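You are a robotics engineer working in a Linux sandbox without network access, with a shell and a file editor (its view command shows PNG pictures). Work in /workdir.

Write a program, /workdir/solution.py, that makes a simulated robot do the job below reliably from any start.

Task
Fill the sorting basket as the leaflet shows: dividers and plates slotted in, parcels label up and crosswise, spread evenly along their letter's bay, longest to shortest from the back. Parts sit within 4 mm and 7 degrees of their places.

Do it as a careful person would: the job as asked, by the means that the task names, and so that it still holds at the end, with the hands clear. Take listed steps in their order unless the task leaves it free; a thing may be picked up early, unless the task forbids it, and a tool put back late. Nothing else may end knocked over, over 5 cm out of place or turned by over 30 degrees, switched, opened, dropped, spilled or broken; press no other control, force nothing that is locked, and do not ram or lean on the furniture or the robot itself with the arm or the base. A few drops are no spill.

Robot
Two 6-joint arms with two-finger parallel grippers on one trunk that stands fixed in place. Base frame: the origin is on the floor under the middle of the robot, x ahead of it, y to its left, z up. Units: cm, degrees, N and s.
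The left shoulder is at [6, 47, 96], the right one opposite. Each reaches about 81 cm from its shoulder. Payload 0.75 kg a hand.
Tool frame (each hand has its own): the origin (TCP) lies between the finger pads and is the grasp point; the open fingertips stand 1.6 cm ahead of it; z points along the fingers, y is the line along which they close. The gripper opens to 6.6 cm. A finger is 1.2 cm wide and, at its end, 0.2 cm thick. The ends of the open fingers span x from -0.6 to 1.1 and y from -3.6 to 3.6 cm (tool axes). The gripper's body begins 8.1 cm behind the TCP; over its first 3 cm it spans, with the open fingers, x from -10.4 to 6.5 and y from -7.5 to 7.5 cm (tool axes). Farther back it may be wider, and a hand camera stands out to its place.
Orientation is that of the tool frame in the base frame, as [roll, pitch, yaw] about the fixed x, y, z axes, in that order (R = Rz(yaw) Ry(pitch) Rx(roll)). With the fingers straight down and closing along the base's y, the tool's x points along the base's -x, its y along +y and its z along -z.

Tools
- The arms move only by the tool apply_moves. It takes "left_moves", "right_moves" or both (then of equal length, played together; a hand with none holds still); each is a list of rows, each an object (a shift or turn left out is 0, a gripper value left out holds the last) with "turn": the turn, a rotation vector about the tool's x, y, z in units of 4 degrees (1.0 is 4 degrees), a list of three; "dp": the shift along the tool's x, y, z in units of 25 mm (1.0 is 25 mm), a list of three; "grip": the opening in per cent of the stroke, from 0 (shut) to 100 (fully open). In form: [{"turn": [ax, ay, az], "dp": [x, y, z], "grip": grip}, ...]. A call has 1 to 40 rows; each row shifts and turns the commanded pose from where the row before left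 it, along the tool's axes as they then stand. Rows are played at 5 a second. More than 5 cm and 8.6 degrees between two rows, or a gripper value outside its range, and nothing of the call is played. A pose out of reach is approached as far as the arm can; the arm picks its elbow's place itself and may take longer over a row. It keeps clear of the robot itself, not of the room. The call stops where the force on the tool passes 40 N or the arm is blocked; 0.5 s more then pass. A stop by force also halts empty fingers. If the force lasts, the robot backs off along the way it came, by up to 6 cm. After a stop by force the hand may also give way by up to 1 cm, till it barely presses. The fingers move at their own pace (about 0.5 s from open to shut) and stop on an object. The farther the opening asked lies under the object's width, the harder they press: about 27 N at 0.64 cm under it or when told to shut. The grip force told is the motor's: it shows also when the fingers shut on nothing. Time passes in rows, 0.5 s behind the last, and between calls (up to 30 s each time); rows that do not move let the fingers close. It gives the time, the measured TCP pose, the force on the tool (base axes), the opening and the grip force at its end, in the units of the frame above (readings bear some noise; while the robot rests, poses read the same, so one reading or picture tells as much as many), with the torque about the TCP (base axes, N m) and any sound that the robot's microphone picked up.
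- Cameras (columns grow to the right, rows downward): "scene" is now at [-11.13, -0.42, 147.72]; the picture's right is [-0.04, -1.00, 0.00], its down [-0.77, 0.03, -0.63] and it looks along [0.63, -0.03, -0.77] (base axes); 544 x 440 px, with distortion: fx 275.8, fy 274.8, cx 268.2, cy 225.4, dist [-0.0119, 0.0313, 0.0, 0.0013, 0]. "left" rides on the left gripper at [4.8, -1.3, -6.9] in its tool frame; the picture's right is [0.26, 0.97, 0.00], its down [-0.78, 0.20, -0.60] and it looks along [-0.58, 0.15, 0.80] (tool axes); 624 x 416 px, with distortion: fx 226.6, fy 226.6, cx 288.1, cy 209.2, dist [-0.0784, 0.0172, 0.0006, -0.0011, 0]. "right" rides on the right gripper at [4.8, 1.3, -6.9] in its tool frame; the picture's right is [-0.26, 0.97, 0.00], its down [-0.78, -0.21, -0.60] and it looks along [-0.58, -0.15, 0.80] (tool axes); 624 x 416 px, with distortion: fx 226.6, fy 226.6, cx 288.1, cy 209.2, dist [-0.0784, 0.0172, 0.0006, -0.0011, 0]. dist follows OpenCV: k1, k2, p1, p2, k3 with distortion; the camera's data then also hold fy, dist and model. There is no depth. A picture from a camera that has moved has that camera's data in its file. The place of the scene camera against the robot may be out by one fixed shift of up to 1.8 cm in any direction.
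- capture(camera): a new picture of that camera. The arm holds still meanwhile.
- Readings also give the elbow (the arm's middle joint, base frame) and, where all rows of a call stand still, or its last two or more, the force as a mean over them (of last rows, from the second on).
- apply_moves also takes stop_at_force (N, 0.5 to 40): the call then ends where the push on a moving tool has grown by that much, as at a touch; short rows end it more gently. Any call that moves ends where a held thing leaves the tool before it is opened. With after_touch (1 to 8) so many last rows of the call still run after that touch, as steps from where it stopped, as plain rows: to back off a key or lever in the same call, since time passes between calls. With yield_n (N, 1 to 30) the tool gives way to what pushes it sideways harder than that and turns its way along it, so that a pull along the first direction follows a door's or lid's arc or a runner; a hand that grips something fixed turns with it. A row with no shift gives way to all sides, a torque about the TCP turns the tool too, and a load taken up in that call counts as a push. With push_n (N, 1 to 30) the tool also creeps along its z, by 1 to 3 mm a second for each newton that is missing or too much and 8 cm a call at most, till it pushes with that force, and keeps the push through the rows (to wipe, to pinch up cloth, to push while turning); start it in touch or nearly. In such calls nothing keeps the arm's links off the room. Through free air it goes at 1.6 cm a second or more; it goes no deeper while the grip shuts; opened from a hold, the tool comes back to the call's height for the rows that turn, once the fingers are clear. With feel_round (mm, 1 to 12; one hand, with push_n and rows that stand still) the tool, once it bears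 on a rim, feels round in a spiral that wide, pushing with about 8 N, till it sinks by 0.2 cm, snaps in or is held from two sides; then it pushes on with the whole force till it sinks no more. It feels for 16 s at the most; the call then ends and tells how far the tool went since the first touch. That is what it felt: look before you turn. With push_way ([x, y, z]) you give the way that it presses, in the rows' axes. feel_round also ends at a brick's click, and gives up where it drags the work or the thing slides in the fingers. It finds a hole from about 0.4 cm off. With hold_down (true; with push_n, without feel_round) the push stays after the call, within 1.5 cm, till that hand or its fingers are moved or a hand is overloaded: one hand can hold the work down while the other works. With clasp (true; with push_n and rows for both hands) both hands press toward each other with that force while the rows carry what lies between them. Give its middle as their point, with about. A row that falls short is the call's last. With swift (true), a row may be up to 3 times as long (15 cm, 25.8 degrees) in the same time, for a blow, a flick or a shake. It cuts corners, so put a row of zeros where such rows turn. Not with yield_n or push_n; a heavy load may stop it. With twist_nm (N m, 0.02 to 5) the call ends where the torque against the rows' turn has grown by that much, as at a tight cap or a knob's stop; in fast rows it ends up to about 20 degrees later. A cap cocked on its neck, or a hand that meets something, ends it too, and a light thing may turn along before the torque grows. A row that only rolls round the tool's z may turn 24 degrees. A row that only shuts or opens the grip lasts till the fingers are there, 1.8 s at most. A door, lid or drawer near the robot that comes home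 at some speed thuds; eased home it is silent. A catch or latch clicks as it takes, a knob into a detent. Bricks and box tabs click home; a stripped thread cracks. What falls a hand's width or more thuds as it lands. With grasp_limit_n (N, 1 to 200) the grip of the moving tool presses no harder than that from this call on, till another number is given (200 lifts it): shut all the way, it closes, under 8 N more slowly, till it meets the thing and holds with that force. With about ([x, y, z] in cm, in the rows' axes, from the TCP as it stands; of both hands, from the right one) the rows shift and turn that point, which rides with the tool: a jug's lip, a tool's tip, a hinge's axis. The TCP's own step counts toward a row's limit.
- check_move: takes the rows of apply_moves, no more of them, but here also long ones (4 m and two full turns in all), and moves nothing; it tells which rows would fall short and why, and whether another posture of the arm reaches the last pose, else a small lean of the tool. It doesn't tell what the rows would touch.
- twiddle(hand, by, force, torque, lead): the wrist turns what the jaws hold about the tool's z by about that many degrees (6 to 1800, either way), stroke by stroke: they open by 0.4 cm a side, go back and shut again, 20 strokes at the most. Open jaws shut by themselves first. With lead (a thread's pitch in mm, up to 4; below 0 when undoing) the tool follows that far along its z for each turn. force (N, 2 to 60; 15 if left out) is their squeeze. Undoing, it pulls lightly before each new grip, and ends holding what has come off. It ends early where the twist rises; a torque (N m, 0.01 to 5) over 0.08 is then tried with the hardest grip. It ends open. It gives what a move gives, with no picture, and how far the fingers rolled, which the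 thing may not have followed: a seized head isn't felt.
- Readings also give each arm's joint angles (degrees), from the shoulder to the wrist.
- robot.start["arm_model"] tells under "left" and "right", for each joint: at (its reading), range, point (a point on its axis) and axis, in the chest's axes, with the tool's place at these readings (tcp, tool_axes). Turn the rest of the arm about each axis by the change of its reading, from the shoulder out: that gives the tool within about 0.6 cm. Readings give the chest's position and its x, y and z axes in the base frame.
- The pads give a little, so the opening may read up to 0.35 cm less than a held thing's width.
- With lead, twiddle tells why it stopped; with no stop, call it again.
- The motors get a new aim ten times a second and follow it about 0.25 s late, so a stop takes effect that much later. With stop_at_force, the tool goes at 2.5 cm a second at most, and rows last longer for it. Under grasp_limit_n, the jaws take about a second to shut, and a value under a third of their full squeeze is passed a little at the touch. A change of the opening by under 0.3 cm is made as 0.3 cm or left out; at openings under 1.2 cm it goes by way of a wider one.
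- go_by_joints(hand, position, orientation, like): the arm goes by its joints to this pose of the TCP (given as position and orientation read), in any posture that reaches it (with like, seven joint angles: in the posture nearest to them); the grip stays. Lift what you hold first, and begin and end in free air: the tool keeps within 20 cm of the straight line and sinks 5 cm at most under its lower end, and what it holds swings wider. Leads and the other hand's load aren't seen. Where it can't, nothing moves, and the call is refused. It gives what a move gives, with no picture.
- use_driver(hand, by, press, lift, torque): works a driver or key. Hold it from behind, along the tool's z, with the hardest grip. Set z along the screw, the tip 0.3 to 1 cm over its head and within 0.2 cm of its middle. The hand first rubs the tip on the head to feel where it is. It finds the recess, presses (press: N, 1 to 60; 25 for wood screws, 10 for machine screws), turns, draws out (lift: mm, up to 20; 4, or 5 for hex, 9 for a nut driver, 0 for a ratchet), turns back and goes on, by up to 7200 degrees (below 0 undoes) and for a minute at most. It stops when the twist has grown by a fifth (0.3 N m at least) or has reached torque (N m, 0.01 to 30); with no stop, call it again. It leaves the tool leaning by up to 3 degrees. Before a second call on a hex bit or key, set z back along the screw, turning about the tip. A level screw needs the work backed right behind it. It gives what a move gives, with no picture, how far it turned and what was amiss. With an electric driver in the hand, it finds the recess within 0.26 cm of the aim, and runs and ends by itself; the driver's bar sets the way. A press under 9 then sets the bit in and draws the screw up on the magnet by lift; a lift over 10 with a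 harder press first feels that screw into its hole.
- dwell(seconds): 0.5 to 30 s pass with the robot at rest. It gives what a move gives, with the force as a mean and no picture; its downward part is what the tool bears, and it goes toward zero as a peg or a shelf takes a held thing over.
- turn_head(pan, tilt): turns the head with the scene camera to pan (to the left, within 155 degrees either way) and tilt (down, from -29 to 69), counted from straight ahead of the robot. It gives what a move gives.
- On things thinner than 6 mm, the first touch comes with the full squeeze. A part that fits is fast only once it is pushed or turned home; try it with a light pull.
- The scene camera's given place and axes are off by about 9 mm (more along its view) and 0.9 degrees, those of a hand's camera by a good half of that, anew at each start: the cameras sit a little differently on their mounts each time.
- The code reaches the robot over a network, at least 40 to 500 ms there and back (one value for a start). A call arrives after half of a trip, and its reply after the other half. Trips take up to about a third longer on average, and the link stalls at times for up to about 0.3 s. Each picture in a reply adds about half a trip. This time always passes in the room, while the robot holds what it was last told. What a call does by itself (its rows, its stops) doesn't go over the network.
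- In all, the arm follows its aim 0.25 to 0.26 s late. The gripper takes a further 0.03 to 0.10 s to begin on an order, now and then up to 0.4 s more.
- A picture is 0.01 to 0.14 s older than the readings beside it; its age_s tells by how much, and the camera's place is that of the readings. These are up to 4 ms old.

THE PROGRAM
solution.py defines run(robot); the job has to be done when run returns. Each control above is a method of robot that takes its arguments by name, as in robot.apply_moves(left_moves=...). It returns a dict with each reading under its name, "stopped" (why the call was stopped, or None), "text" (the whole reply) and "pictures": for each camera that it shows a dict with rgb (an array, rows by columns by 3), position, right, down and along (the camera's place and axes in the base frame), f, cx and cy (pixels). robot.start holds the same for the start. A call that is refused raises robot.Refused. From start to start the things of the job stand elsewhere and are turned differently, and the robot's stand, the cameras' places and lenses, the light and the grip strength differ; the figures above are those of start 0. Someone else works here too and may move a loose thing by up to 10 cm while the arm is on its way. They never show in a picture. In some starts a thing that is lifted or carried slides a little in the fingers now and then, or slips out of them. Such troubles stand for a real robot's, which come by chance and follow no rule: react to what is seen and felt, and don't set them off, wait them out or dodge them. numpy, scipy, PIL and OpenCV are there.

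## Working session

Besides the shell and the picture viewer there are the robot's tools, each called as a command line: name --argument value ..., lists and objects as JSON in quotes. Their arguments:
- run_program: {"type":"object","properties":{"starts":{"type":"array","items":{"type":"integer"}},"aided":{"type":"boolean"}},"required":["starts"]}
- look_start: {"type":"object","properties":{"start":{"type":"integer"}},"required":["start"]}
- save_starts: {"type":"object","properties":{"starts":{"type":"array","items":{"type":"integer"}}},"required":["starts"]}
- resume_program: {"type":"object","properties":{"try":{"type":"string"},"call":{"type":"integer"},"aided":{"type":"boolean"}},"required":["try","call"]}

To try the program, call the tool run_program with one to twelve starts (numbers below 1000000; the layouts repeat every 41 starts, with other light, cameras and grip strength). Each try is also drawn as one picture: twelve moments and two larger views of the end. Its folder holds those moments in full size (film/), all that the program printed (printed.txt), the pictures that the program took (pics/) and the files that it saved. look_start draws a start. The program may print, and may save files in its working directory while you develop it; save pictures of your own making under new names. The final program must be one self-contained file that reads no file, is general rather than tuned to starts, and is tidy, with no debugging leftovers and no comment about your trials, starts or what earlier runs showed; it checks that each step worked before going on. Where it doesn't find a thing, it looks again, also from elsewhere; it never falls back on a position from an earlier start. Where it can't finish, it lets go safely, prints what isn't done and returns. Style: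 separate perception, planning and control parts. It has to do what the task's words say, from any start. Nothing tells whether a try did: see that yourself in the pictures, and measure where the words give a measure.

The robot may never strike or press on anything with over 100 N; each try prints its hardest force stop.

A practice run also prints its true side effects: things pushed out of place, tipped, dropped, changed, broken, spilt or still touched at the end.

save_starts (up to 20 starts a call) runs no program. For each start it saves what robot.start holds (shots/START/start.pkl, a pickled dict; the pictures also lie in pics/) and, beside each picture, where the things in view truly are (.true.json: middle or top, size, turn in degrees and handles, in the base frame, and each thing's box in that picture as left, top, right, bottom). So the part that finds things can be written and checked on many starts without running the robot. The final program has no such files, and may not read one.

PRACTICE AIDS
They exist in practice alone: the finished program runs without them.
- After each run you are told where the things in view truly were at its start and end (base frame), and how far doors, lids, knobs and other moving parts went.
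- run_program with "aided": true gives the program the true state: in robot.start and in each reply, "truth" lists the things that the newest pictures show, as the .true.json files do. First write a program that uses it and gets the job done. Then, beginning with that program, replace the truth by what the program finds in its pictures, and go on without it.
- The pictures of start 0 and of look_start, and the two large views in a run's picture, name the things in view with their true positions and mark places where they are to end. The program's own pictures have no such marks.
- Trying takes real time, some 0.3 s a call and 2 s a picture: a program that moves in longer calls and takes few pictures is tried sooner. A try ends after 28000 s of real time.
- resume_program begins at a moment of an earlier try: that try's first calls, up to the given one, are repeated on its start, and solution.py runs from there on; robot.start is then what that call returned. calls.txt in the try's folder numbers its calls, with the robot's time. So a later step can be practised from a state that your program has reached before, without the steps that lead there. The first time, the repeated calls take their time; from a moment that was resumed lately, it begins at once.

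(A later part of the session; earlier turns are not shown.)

View /workdir/tmp/m.png

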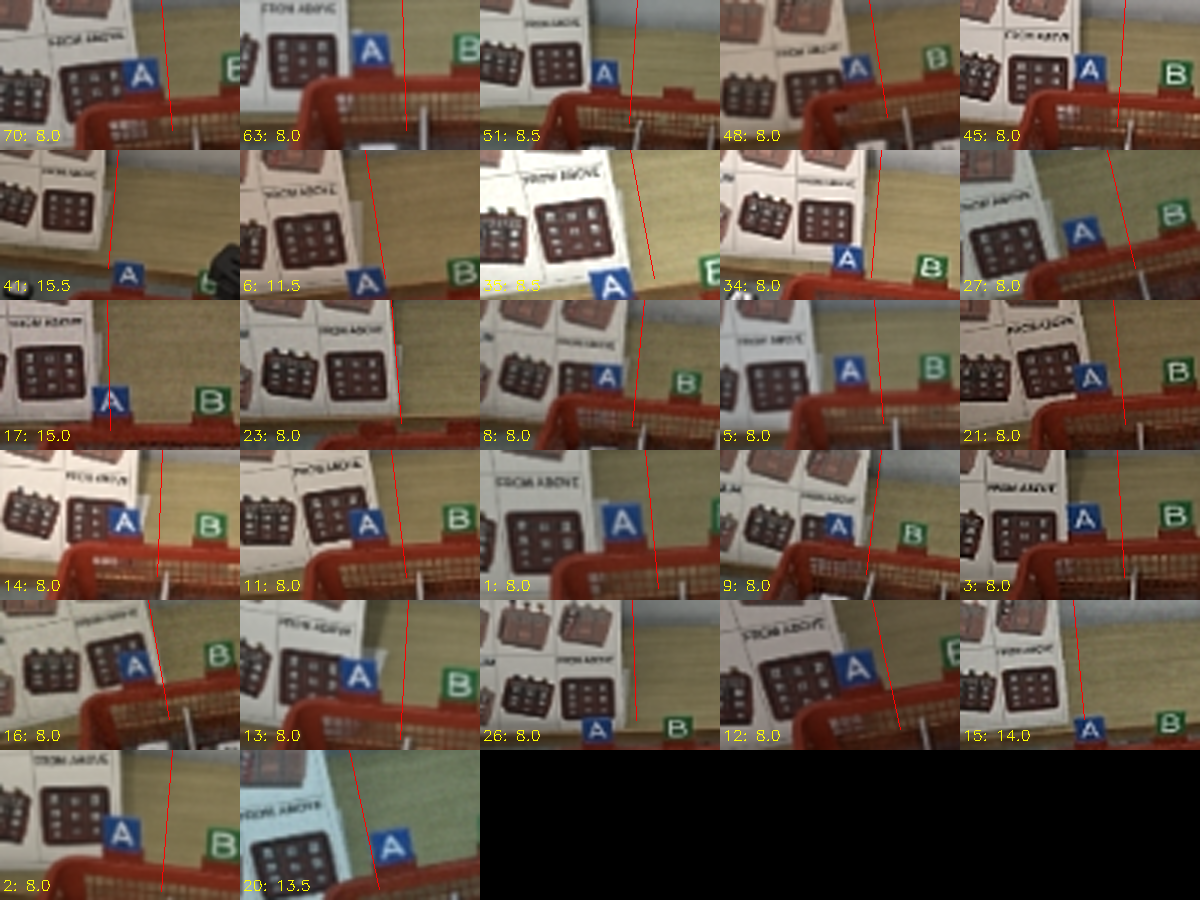

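```bash
cd /workdir && ls && cat dev/mk.sh && wc -l src/*.py
```

```text
__pycache__
dev
mont.py
pics
runs
shots
show_all.py
show_truth.py
solution.py
src
src_016
src_017
src_018
src_023
src_024
src_025
src_026
src_028
start0
tmp
#!/bin/bash
cd /workdir; cat src/*.py dev/harness.py dev/aid.py dev/hooks.py dev/$1.py > solution.py; python3 -m py_compile solution.py
   134 src/10_geometry.py
   148 src/20_robot.py
   136 src/30_kit.py
   113 src/35_world.py
   191 src/40_views.py
   247 src/42_basket.py
   373 src/44_parts.py
    75 src/50_routes.py
   414 src/52_grips.py
   121 src/54_basket_plans.py
   186 src/60_arm.py
   106 src/62_rig.py
   229 src/63_eyes.py
   273 src/64_handling.py
   163 src/70_job.py
  2909 total
```

```bash
cd /workdir && cat src/70_job.py
```

```text
# ======================================================================================================================
# The job
# ======================================================================================================================

class NoWay(Exception):
    """A part is not to be found, or cannot be brought to its place."""


class Job:
    """Does the leaflet's steps in their order, and tries again where something goes wrong."""

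    WELL_PLACED, PLACED = (0.2, 3.5), (0.31, 5.5)
    MOST_STEPS, MOST_TROUBLES = 24, 5  # for one part at a time

    def __init__(self, robot):
        self.mishaps = (Trouble, robot.Refused, ValueError, cv2.error)
        self.rig = Rig(robot)
        self.eyes = Eyes(self.rig)
        self.world = self.handler = None
        self.drags, self.slides = collections.Counter(), collections.Counter()

    def attempt(self, action, *arguments):
        """Runs an action, and gets the hands clear if it fails. Tells whether it ran to its end."""
        try:
            action(*arguments)
            return True
        except self.mishaps as mishap:
            print(f"trouble: {mishap}")
        if self.handler:
            with contextlib.suppress(*self.mishaps):
                self.handler.back_off()
                self.eyes.relocate_basket()
        return False

    def prepare(self):
        if not self.handler:
            self.eyes.find_basket()
            self.world, self.handler = self.rig.world, Handler(self.rig, self.eyes)
        self.eyes.survey()
        for part in PARTS:
            if part not in self.world.poses:
                self.eyes.search(part, self.last_seen(part))

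    def last_seen(self, part):
        """Where to begin looking for a part. One not yet seen may stand by its like, or lie behind the basket."""
        likes = [pose for each, pose in self.world.poses.items() if each.kind == part.kind != "parcel"]
        return self.world.last_seen.get(part, (likes or [self.world.board @ shift(BOARD_HALF[0])])[0][:3, 3])

    def bring_basket_near(self):
        """Slides the basket to where the hands reach all of it."""
        places = working_places(self.world)
        if places and not alike(self.world.basket, places[0], 2.5, 6.0):
            self.handler.slide_basket(places[0], (0.6, 1.0))
            self.eyes.study_floor(3, doubt=2.0)

    def return_basket(self):
        if not alike(self.world.basket, self.world.home, 0.25, 0.7):
            self.handler.slide_basket(self.world.home, (0.08, 0.2))

    def is_done(self, part):
        return self.world.in_place(part, *(self.WELL_PLACED if self.drags[part] < 2 else self.PLACED))

    def step(self, part):
        """Takes the next step toward a part's place."""
        world, hand = self.world, self.rig.holder()
        if hand:
            return self.carry_on(hand)
        if part not in world.poses:
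            if not self.eyes.search(part, self.last_seen(part)):
                raise NoWay(f"the {part.name} is not to be found")
            return
        planner = Planner(world, part, world.target(part))
        reach = planner.drag_from(world.poses[part]) if self.drags[part] % 6 < 5 else None
        if reach or world.in_place(part, *self.PLACED):
            self.drags[part] += 1
            return reach and self.handler.drag(part, reach)
        reach, cost = planner.from_rest(world.poses[part])
        if cost > 30 and self.slides[part] < 2:
            cost_there, place = best_working_place(world, part)
            if cost_there < cost - 5 and not alike(place, world.basket, 1.0, 3.0):
                self.slides[part] += 1
                return self.handler.slide_basket(place, (0.3, 1.0))
        if not reach:
            raise NoWay(f"no way to bring the {part.name} to its place")
        world.poses[part] = reach.pose
        self.handler.pick(part, reach)

    def carry_on(self, hand):
        held = self.rig.held[hand]
        planner = Planner(self.world, held.part, self.world.target(held.part))
        step = planner.from_hand(hand, held.final_grip, held.width)
        if isinstance(step, Handover):
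            return self.handler.hand_over(hand, step)
        self.handler.put(step or planner.set_down(hand, held.final_grip, held.width, held.origin))
        self.drags[held.part] = 0

    def set_down(self, hand):
        held = self.rig.held[hand]
        planner = Planner(self.world, held.part, self.world.target(held.part))
        self.handler.put(planner.set_down(hand, held.final_grip, held.width, held.origin))

    def let_go(self):
        for way in (self.set_down, self.set_down, self.set_down, self.handler.lay_down):
            if self.rig.holder():
                self.attempt(way, self.rig.holder())

    def bring(self, part):
        troubles = 0
        try:
            for _ in range(self.MOST_STEPS):
                if not self.is_done(part) and troubles < self.MOST_TROUBLES:
                    troubles += not self.attempt(self.step, part)
        except NoWay as reason:
            print(reason)
        self.let_go()

    def review(self):
        """Measures all parts once more, and takes a closer look at those that are not in place."""
        view = self.eyes.relocate_basket()
        for part in PARTS:
            if self.world.in_place(part, 1.0, 10.0):
                view = self.eyes.measure(part, view)
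            if part in self.world.poses and part in self.undone():
                view = self.eyes.measure(part) or view

    def undone(self):
        return [part for part in PARTS if not (self.world and self.world.in_place(part, *self.PLACED))]

    def fill(self):
        """Goes through the leaflet's steps, with two tries at each, and again for what is not in place after that."""
        for _ in range(3):
            for step, _ in itertools.product((DIVIDERS, PLATES, PARCELS), range(2)):
                if todo := [part for part in self.undone() if part in step]:
                    self.attempt(self.bring_basket_near)
                for part in todo:
                    self.bring(part)
            self.attempt(self.review)
            if not self.undone():
                return

    def put_basket_back(self):
        """Returns the basket to where it stood. Tells whether all in it has stayed in place."""
        undone, before = self.undone(), self.world.basket
        for _ in range(3):
            self.attempt(self.return_basket)
        if self.world.basket is not before:
            self.attempt(self.review)
        return set(self.undone()) <= set(undone)

    def run(self):
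        if any(self.attempt(self.prepare) for _ in range(3)):
            for _ in range(3):
                self.fill()
                if self.put_basket_back():
                    break
        if self.world:
            self.attempt(self.rig.park, *HANDS)
        undone = ", ".join(part.name for part in self.undone())
        print(f"Not in place: {undone}." if undone else "The basket is filled as the leaflet shows.")


def run(robot):
    Job(robot).run()
```

```bash
cd /workdir
cat src/64_handling.py; cat dev/hooks.py; cat dev/e10.py dev/e11.py dev/e13.py
```

```text
# ======================================================================================================================
# Control: taking, passing, placing and inserting parts
# ======================================================================================================================

SQUEEZE = {"parcel": 15.0, "plate": 200.0, "divider": 200.0}
LIGHT_SQUEEZE = 6.0
AS_PLANNED = (0.4, 5.0)  # how far things may lie from where a plan has them


def centred(part, grip, opening):
    """The grip after the fingers have pushed the part to their middle, and squared it up unless it has stuck askew."""
    axis = np.argmax(abs(grip[:3, 1]))
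    closing = np.eye(3)[axis] * np.sign(grip[axis, 1])
    squaring = np.cross(grip[:3, 1], closing) * (opening < part.size[axis] + 0.15)
    rotation = Rotation.from_rotvec(squaring).as_matrix() @ grip[:3, :3]
    return make_pose(rotation, apply(grip, [PAD])[0] * (closing == 0) - rotation @ PAD)


class Handler:
    """Carries out the steps of a plan. A step ends early where a look shows that the plan no longer holds."""

    def __init__(self, rig, eyes):
        self.rig, self.eyes, self.world = rig, eyes, rig.world
        self.drag_lead = collections.defaultdict(shift)  # how far beyond its place each parcel has to be dragged

    def _check_hold(self, hand):
        held = self.rig.held[hand]
        if not held.fits(self.rig.arms[hand].opening):
            raise Trouble(f"the {held.part.name} has slipped out of the fingers")

    def _shut_on(self, hand, part, pose, width, origin):
        """Shuts the fingers on a part that is at a pose. Tells whether they hold it."""
        arm = self.rig.arms[hand]
        grip = inverse(pose) @ arm.tool
        arm.grip(0, SQUEEZE[part.kind])
        held = Held(part, centred(part, grip, arm.opening), width, origin)
        self.rig.held[hand] = held if held.fits(arm.opening) else None
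        return self.rig.held[hand] is not None

    def _withdraw(self, reach):
        arm = self.rig.arms[reach.hand]
        self.rig.held[reach.hand] = None
        arm.grip(reach.opening)
        arm.through(way_up(arm.tool, reach.lift)[1:])

    def _straddle(self, part, reach):
        """Brings the open fingers round a part. Gives the tool's aim, or None if the part is not as planned."""
        rig, hand, arm = self.rig, reach.hand, self.rig.arms[reach.hand]
        rig.open(hand)
        rig.go(hand, way_up(reach.tool, reach.lift)[-1])
        if not self.eyes.confirm(part, hand) or not alike(self.world.poses[part], reach.pose, *AS_PLANNED):
            return None
        way = way_up(self.world.poses[part] @ inverse(reach.pose) @ reach.tool, reach.lift)
        rig.open(hand, reach.opening)
        arm.through(way[-2:2:-1], 2.5)
        arm.settle(way[3], (0.25, 0.25, 0.4, 2, 2, 2), tries=3)
        arm.through(way[2::-1], 1.5)
        arm.settle(way[0], (0.2, 0.2, 0.15, 1.5, 1.5, 1.0), tries=3)
        return way[0]

    def _leave(self, part, reach, pose):
        """Lets go of a part at a pose, and measures where it has come to rest."""
        self.world.poses[part] = pose
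        self._withdraw(reach)
        self.rig.open(reach.hand)
        self.eyes.measure(part, self.eyes.picture(reach.hand))

    def pick(self, part, reach):
        if self._straddle(part, reach) is None:
            return
        arm, origin = self.rig.arms[reach.hand], self.world.poses[part]
        self.world.forget(part)
        if not self._shut_on(reach.hand, part, origin, reach.width, origin):
            self._withdraw(reach)
            raise Trouble(f"the fingers missed the {part.name}")
        way = way_up(arm.tool, reach.lift, part)
        if not arm.draw_up(min(SLOT_DEPTH[part.kind], reach.lift - 2)):
            self._leave(part, reach, origin)
            raise Trouble(f"the {part.name} sticks")
        arm.through(way[way[:, 2, 3] > arm.tool[2, 3] + 0.3], 1.5)

    def drag(self, part, reach):
        """Takes light hold of a parcel that lies near its place, and drags it there."""
        world, arm, aim = self.world, self.rig.arms[reach.hand], self._straddle(part, reach)
        if aim is None:
            return
        grip = inverse(world.poses[part]) @ aim
        along = (inverse(aim) @ arm.tool)[:3, 3] * [1, 0, 1]
        goal = self.drag_lead[part] @ world.target(part) @ grip @ shift(*along)
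        arm.grip(0, LIGHT_SQUEEZE)
        arm.line(goal, 0.7, free=False)
        arm.settle(goal, (0.07, 0.07, 0.2, 2, 2, 1.2), inverse(grip)[:3, 3], free=False)
        self._leave(part, reach, world.target(part))
        if world.in_place(part, 0.7, 10.0):
            self.drag_lead[part] = shift(*0.7 * (world.target(part) - world.poses[part])[:2, 3]) @ self.drag_lead[part]

    def put(self, reach):
        """Sets the held part down or slots it in, and measures where it has come to rest."""
        rig, world, hand, arm = self.rig, self.world, reach.hand, self.rig.arms[reach.hand]
        held, basket, inside = rig.held[hand], world.basket, world.in_basket(reach.pose)
        part = held.part

        def look(looker):
            """Gives the part's place and the tool's pose for it, as they now are."""
            self._check_hold(hand)
            view = self.eyes.check_grip(hand, looker)
            if inside:
                self.eyes.track_basket(view)
            moved = world.basket @ inverse(basket) if inside else np.eye(4)
            return moved @ reach.pose, moved @ reach.tool @ inverse(reach.grip) @ held.final_grip

        rig.go(hand, way_up(reach.tool, reach.lift, part)[-1])
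        pose, tool = look(hand)
        if not alike(tool, reach.tool, *AS_PLANNED):
            return
        way, above = way_up(tool, reach.lift, part), shift(z=SLOT_DEPTH[part.kind] + 0.8) @ tool
        arm.through([*way[way[:, 2, 3] > above[2, 3] + 1][-2::-1], above])
        middle = inverse(held.grip)[:3, 3]
        arm.settle(above, (0.2, 0.2, 0.3, 2, 2, 2), middle, tries=3)
        if part.kind == "parcel":
            pose, tool = look(hand)
            arm.line(shift(z=0.12) @ tool, 1.0)
            arm.settle(shift(z=0.12) @ tool, (0.1, 0.1, 0.12, 2, 2, 1.5), middle)
        else:
            looker = other(hand) if part.kind == "plate" and self.eyes.watch(hand) else hand
            pose = self._insert(reach, Entry.best(rig.obstacles(hand), hand, pose, held), looker, look)
            rig.park(other(hand))
        self._leave(part, reach, pose)

    def _insert(self, reach, entry, looker, look):
        """Dips the held part at the likeliest places of its slot until it goes in. Gives the slot's pose."""
        arm, held = self.rig.arms[reach.hand], self.rig.held[reach.hand]
        search = SlotSearch(held.part, entry.tilt != 0)
        if entry.tilt:
            arm.line(shift(z=0.3) @ entry.tools(reach.pose, held)[0])
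        for _ in range(12):
            seat, tool = look(looker)
            if not alike(tool, reach.tool, 1.0, 7.0):
                raise Trouble(f"the {held.part.name} has turned in the fingers")
            aim, to_lead = seat @ search.best_guess(), inverse(held.grip) @ entry.lead
            over, mouth, inside, *squaring = entry.tools(aim, held)
            arm.line(over, 1.0, free=False)
            arm.settle(over, (0.08, 0.08, 0.2, 0.8, 0.8, 0.5), to_lead[:3, 3], tries=5)
            arm.line(mouth, 0.7, free=False)
            met = inverse(seat) @ arm.tool @ to_lead
            if not arm.sinks([inside], 0.4):
                search.failed_at(met)
            elif ((not entry.tilt or arm.sinks(squaring, 0.5)) and self._push_home(reach.hand, aim)
                  and self._is_seated(reach.hand, looker, seat)):
                return seat
            if held.pivots:
                arm.grip(0)
            arm.line(shift(z=(over - arm.tool)[2, 3] + 0.2) @ arm.tool, 1.0, free=False)
        raise Trouble(f"the {held.part.name} does not go in")

    def _push_home(self, hand, slot):
        """Takes a part that has entered its slot down to the bottom. Tells whether it got there."""
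        arm, held = self.rig.arms[hand], self.rig.held[hand]
        if held.pivots:
            arm.grip(0, LIGHT_SQUEEZE)
        return arm.sinks([shift(z=-0.25) @ slot @ held.final_grip], 0.25 + 0.25 * SLOT_DEPTH[held.part.kind])

    def _is_seated(self, hand, looker, seat):
        """Whether a part that has gone down is in its slot, rather than beside it."""
        arm, held = self.rig.arms[hand], self.rig.held[hand]
        arm.relax()
        if looker == hand:
            return True
        pose = self.eyes.held_pose(self.eyes.picture(looker), hand, lowest=seat[2, 3] - 0.8)
        pose = arm.tool @ inverse(held.final_grip) if pose is None else pose
        return (abs(apply(inverse(seat) @ pose, [(0, 0, -1.2)])[0, :2]) < 0.42).all()

    def hand_over(self, giver, step):
        rig, taker, held = self.rig, step.hand, self.rig.held[giver]
        arm, planned = rig.arms[taker], held.grip
        rig.go(giver, step.pose @ held.grip)
        rig.open(taker)
        rig.route(taker, solve_joints(taker, step.pose @ step.grip @ shift(z=-HANDOVER_BACK)))
        self._check_hold(giver)
        self.eyes.check_grip(giver)
        self.eyes.check_grip(giver, looker=taker)
        if not alike(held.grip, planned, *AS_PLANNED):
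            return
        pose, leaver = rig.arms[giver].tool @ inverse(held.grip), taker
        tool = pose @ step.grip
        rig.open(taker, min(step.width + 2 * HANDOVER_GAP, FULL_OPENING))
        try:
            arm.line(tool @ shift(z=-3.0), 2.0)
            arm.settle(tool @ shift(z=-3.0), (0.2, 0.2, 0.2, 2, 2, 2), tries=3)
            arm.line(tool, 1.2)
            arm.settle(tool, (0.15, 0.15, 0.15, 2, 2, 2), tries=3)
            if not self._shut_on(taker, held.part, pose, step.width, held.origin):
                raise Trouble(f"the {taker} hand missed the {held.part.name}")
            leaver = giver
        finally:
            rig.held[leaver] = None
            rig.arms[leaver].grip((held if leaver == giver else step).width + 2 * HANDOVER_GAP)
            rig.arms[leaver].line(rig.arms[leaver].tool @ shift(z=-HANDOVER_BACK), 2.0)

    def slide_basket(self, goal, tolerance):
        """Slides the basket by its front rim until it is within a length and an angle of the goal."""
        rig, world, before = self.rig, self.world, self.world.basket
        grips = {hand: rim_grip(hand, before, goal) for hand in HANDS}
        rig.park(*HANDS)
        for hand, grip in grips.items():
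            rig.open(hand, 4.5)
            rig.route(hand, solve_joints(hand, before @ grip @ shift(z=-RIM_BACK)))
            self.eyes.track_basket(self.eyes.picture(hand))
        if not alike(world.basket, before, 1.0, 3.0):
            raise Trouble("the basket has moved")
        with contextlib.ExitStack() as afterwards:
            for hand, arm in rig.arms.items():
                arm.line(world.basket @ grips[hand])
                afterwards.callback(self._leave_rim, hand)
                arm.settle(world.basket @ grips[hand], (0.15, 0.15, 0.15, 2, 2, 1))
            for arm in rig.arms.values():
                arm.grip(0)
                afterwards.callback(arm.relax)
                if abs(arm.opening - RIM_WIDTH) > 0.6:
                    raise Trouble("the fingers missed the basket's rim")
            self._steer_basket(goal, tolerance)
        self.eyes.relocate_basket()

    def _steer_basket(self, goal, tolerance):
        """Moves the held basket in ever shorter stretches, for friction lets it be steered only while it slides."""
        world, arms = self.world, self.rig.arms.values()
        ahead = goal[:2, 0] * np.sign((goal - world.basket)[:2, 3] @ goal[:2, 0] + 1e-9)
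        for _ in range(14):
            if alike(world.basket, goal, *tolerance):
                return
            left = max((goal - world.basket)[:2, 3] @ ahead, 0.0)
            motions = blend(world.basket, shift(*-ahead * min(0.3 * left, 3.0)) @ goal, 0.5) @ inverse(world.basket)
            before = [arm.tool for arm in arms]
            play(self.rig.robot, {arm: arm.commands_under_load(motions) for arm in arms})
            world.move_basket(carried_along(world.basket, before, [arm.tool for arm in arms]))
            self.eyes.track_basket_by_both()

    def _leave_rim(self, hand):
        arm = self.rig.arms[hand]
        arm.grip(4.5)
        arm.line(arm.tool @ shift(z=-RIM_BACK))
        self.rig.open(hand)

    def back_off(self):
        """After trouble: notes a part that is no longer held, and lifts the hands clear of what is round them."""
        rig = self.rig
        for hand, arm in rig.arms.items():
            arm.slack.distrust()
            if held := rig.held[hand]:
                arm.grip(0, SQUEEZE[held.part.kind])
                if not held.fits(arm.opening):
                    self.world.last_seen[held.part] = (arm.tool @ inverse(held.grip))[:3, 3]
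                    rig.held[hand] = held = None
            if Obstacles(self.world).clearance(apply(arm.tool, rig.points(hand))) < 2.2 or arm.tool[2, 3] < 84:
                arm.through(way_up(arm.tool, 10.0, held and held.part)[1:], 1.5)
            if not held:
                rig.open(hand)

    def lay_down(self, hand):
        """Lowers the held part, however it is held, to the freest place on the hand's side of the board."""
        arm, held = self.rig.arms[hand], self.rig.held[hand]
        x, y, yaw = grid(range(-12, 1, 3), SIDE[hand] * np.arange(28, 39, 3), (-90, 0, 90))
        tools = self.world.board @ flat_pose(x, y, 24, yaw) @ turn("y", 180)
        points = apply(tools, self.rig.points(hand))
        rooms = (points[..., 2] - Obstacles(self.world).at(points)[..., -2]).min(axis=1) - 0.5
        best = np.argmax(rooms - joint_cost(solve_joints(hand, tools[:, None])))
        self.rig.go(hand, tools[best])
        with contextlib.suppress(Trouble):
            arm.line(shift(z=-rooms[best]) @ tools[best], 1.0, free=False, stop_at_force=12)
        self.world.last_seen[held.part] = arm.tool[:3, 3]
        self._withdraw(Reach(hand, None, held.grip, held.width, arm.tool, held.width + 1.5, 10.0))



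# ---- dev: logging hooks
_run=run
def hook(cls,name,before=None,after=None):
    f=getattr(cls,name)
    def g(self,*a,**k):
        if before: before(self,*a,**k)
        r=f(self,*a,**k)
        if after: after(self,r,*a,**k)
        return r
    setattr(cls,name,g)
def run(robot):
    S=Spy(robot);J=Job(S);S.rig=rig=J.rig;S.G=None;S.eyes=J.eyes
    def tag(t): S.tag=t
    def stamp(): return 't=%.0f real %.0f call %d v%d'%(S.t,time.time()-T0,S.calls,S.n)
    def rel(p): w=rig.world;return to_vector(inverse(w.target(p))@w.poses[p])[[0,1,2,5]] if p in w.poses else None
    def terr(p,pose):
        if S.G is None or not S.truth: return ''
        return truth_error(S,p,pose)
    def found(s,r):
        if 'sorting basket' in S.truth: S.b0=S.truth['sorting basket']['centre'][:2];S.G=gauge(rig.world.home,S.b0)
        LOG('home',rig.world.home[:2,3],yaw_of(rig.world.home),stamp())
    if 'sorting basket' in S.truth: S.b0=S.truth['sorting basket']['centre'][:2]
    hook(Eyes,'find_basket',lambda s:tag('cal'),found)
    def surveyed(s,r):
        w=rig.world;LOG('survey',stamp(),'missing',[p.name for p in s.missing()],'leaflet',w.leaflet_side)
        if S.G is not None:
            for p,q in w.poses.items():
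                t=truth_for(S,p,q)
                if t and np.linalg.norm((S.G@true_pose(t)-q)[:3,3])>.35: LOG('   ',p.name,truth_error(S,p,q,False))
    hook(Eyes,'survey',lambda s:tag('survey'),surveyed)
    hook(Eyes,'search',lambda s,p,n:(tag('search '+p.name),LOG('  SEARCH',p.name,n,stamp())),lambda s,r,p,n:LOG('  SEARCHED',r and to_vector(rig.world.poses[p]),r and terr(p,rig.world.poses[p]),stamp()))
    def c0(s,p,h): tag('confirm '+p.name);S.old=rig.world.poses[p]
    hook(Eyes,'confirm',c0,lambda s,r,p,h:LOG('  v%d confirm'%(S.n-1),*(('moved %.2f %.0f'%difference(S.old,rig.world.poses[p]),terr(p,rig.world.poses[p])) if p in rig.world.poses else ('GONE',))))
    def g0(s,h,looker=None): tag(('offer ' if looker not in (None,h) else 'grip ')+rig.held[h].part.name);S.old=rig.held[h].grip
    hook(Eyes,'check_grip',g0,lambda s,r,h,looker=None:LOG('  v%d %s'%(S.n-1,'offer' if looker not in (None,h) else 'grip'),'unseen' if S.old is rig.held[h].grip else 'moved %.2f %.0f'%difference(inverse(S.old),inverse(rig.held[h].grip)),terr(rig.held[h].part,rig.arms[h].tool@inverse(rig.held[h].grip))))
    def m0(s,p,v=None): tag('result '+p.name);S.n0=S.n
    hook(Eyes,'measure',m0,lambda s,r,p,v=None:LOG('  v%d RESULT'%(S.n-1),p.name,'+%d'%(S.n-S.n0),rel(p),terr(p,rig.world.poses[p]) if p in rig.world.poses else ''))
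    def t0(s,v=None,**k): S.oldb=rig.world.basket
    def t1(s,r,v,**k):
        d=to_vector(inverse(S.oldb)@rig.world.basket)[[0,1,5]]
        if not r or abs(d[:2]).max()>.15 or S.tag=='slide': LOG('    basket',d if r else 'unseen', rig.world.basket[:2,3]-rig.world.home[:2,3],'%.2f'%yaw_of(inverse(rig.world.home)@rig.world.basket))
    hook(Eyes,'track_basket',t0,t1)
    def t2(s,r): LOG('    both',to_vector(inverse(S.oldb)@rig.world.basket)[[0,1,5]],'at',to_vector(inverse(rig.world.home)@rig.world.basket)[[0,1,5]],'lead',[((tool_pose(h,a.command)-tool_pose(h,a.at_ease))[:3,3]).round(1).tolist() for h,a in rig.arms.items()],[round(a.opening,2) for a in rig.arms.values()])
    hook(Eyes,'track_basket_by_both',t0,t2)
    hook(Handler,'drag',lambda s,p,r:LOG(' drag',describe(r)))
    hook(Eyes,'relocate_basket',lambda s:(tag('relocate'),LOG('  RELOCATE',stamp())))
    hook(Handler,'pick',lambda s,p,r:LOG(' pick',describe(r)))
    hook(Handler,'put',lambda s,r:LOG(' put',describe(r)))
    hook(Handler,'hand_over',lambda s,g,r:LOG(' pass',describe(r)))
    hook(Handler,'_shut_on',None,lambda s,r,h,p,q,w,o:(not r or abs(w-rig.arms[h].opening)>.3) and LOG('  SHUT' if r else '  MISS',w,rig.arms[h].opening))
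    hook(Handler,'slide_basket',lambda s,g,t:(tag('slide'),LOG('slide to',g[:2,3]-rig.world.home[:2,3],stamp())))
    hook(SlotSearch,'failed_at',lambda s,f:LOG('  peck failed',to_vector(f)))
    hook(Arm,'sinks',None,lambda s,r,P,lag:LOG('    sinks',len(P),bool(r),(s.tool-P[-1])[:3,3],'F',np.array(S.reply[s.hand+'_wrist_force']),'w',s.opening))
    hook(Arm,'draw_up',lambda s,h:setattr(S,'c0',S.calls),lambda s,r,h:(S.calls-S.c0>h/1.0+1.5 or not r) and LOG('  DRAW_UP',r,S.calls-S.c0,'calls'))
    hook(Handler,'lay_down',lambda s,h:LOG(' LAY DOWN',stamp()))
    hook(Handler,'_insert',lambda s,r,e,*a:LOG('  tilt',e.tilt))
    def ins(s,r,h,looker,seat): LOG('  seated' if r else '  NOT SEATED',to_vector(inverse(seat)@rig.arms[h].tool@inverse(rig.held[h].final_grip)),looker)
    hook(Handler,'_is_seated',None,ins)
    hook(Eyes,'watch',None,lambda s,r,h:r or LOG('  NO WATCH'))
    def traced(robot,commands,_play=play,**o):
        try: _play(robot,commands,**o)
        finally:
            with open('trace.txt','a') as t:
                for a,c in commands.items():
                    e=to_vector(tool_pose(a.hand,a.reading))[:3]-to_vector(tool_pose(a.hand,np.array(c[-1])-a.reading+a.at_ease*0+a.reading+a.slack.predict(a.reading)))[:3]
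                    print('   ',a.hand,'cmd',np.array(c[-1]).round(1),'read-cmd',(a.reading-c[-1]).round(1),'lag',e,'F',np.array(S.reply[a.hand+'_wrist_force']),'J',S.reply[a.hand+'_joint angles'],file=t)
    globals()['play']=traced
    hook(Job,'bring',lambda s,p:LOG(p.name,stamp()))
    hook(Job,'review',lambda s:LOG('review',stamp()))
    def bo(s): LOG('  TROUBLE',stamp(),traceback.format_exc()[-400:] if 'Trouble' not in traceback.format_exc()[-300:] else '')
    hook(Handler,'back_off',bo)
    def attempt(self,action,*a,_f=Job.attempt):
        def wrapped(*a):
            try: action(*a)
            except Exception as e:
                LOG('  EXC',repr(e)[:300] if isinstance(e,(Trouble,NoWay)) else traceback.format_exc()[-900:]);raise
        return _f(self,wrapped,*a)
    Job.attempt=attempt
    try: experiment(J,S)
    except Exception: LOG(traceback.format_exc()[-2500:])
    LOG('end',stamp(),'drags',sum(J.drags.values()));tag('end');J.eyes.overview()
def experiment(J,S): J.run()
def experiment(J,S):
    LIMIT[0]=2400
    any(J.attempt(J.prepare) for _ in range(3))
    for step in (DIVIDERS,PLATES):
        J.attempt(J.bring_basket_near)
        for p in step: J.bring(p)
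    J.attempt(J.rig.park,*HANDS)
    print('undone',[p.name for p in J.undone() if p.kind!='parcel'])

# ---- dev: drop a part on purpose during its lift
def arm_drops(J,S,heights):
    """heights: part -> list of (height, sideways)"""
    rig=J.rig;pick=Handler.pick
    def dropping(self,part,reach):
        if not heights.get(part): return pick(self,part,reach)
        pick_draw=Arm.draw_up
        def draw(arm,h):
            Arm.draw_up=pick_draw;start=arm.tool;H,side=heights[part].pop(0);ok=pick_draw(arm,min(h,H))
            arm.line(shift(-.17*max(H-{'parcel':2,'plate':4,'divider':8}[part.kind],0),0,H)@start,1.5)
            if H>6.5: arm.line(shift(*side)@arm.tool,1.5)
            arm.grip(arm.opening+.5);LOG('  DROPPED',part.name,'%.1f'%H,side)
            arm.line(shift(z=2)@arm.tool,1.5)
            raise Trouble('dropped on purpose')
        Arm.draw_up=draw
        try: return pick(self,part,reach)
        finally: Arm.draw_up=pick_draw
    Handler.pick=dropping
def seed_of(S): return int(abs(S.start['left_position'][0])*1000+abs(S.start['right_position'][1])*77)
def experiment(J,S):
    LIMIT[0]=3000;rng=np.random.default_rng(seed_of(S)+1)
    any(J.attempt(J.prepare) for _ in range(3))
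    arm_drops(J,S,{p:[(rng.uniform(4,12),np.r_[rng.uniform(-3,0),rng.uniform(-1,3)])] for p in PLATES})
    for step in (DIVIDERS,PLATES):
        J.attempt(J.bring_basket_near)
        for p in step: J.bring(p)
    J.attempt(J.rig.park,*HANDS)
    print('undone',[p.name for p in J.undone() if p.kind!='parcel'])
```

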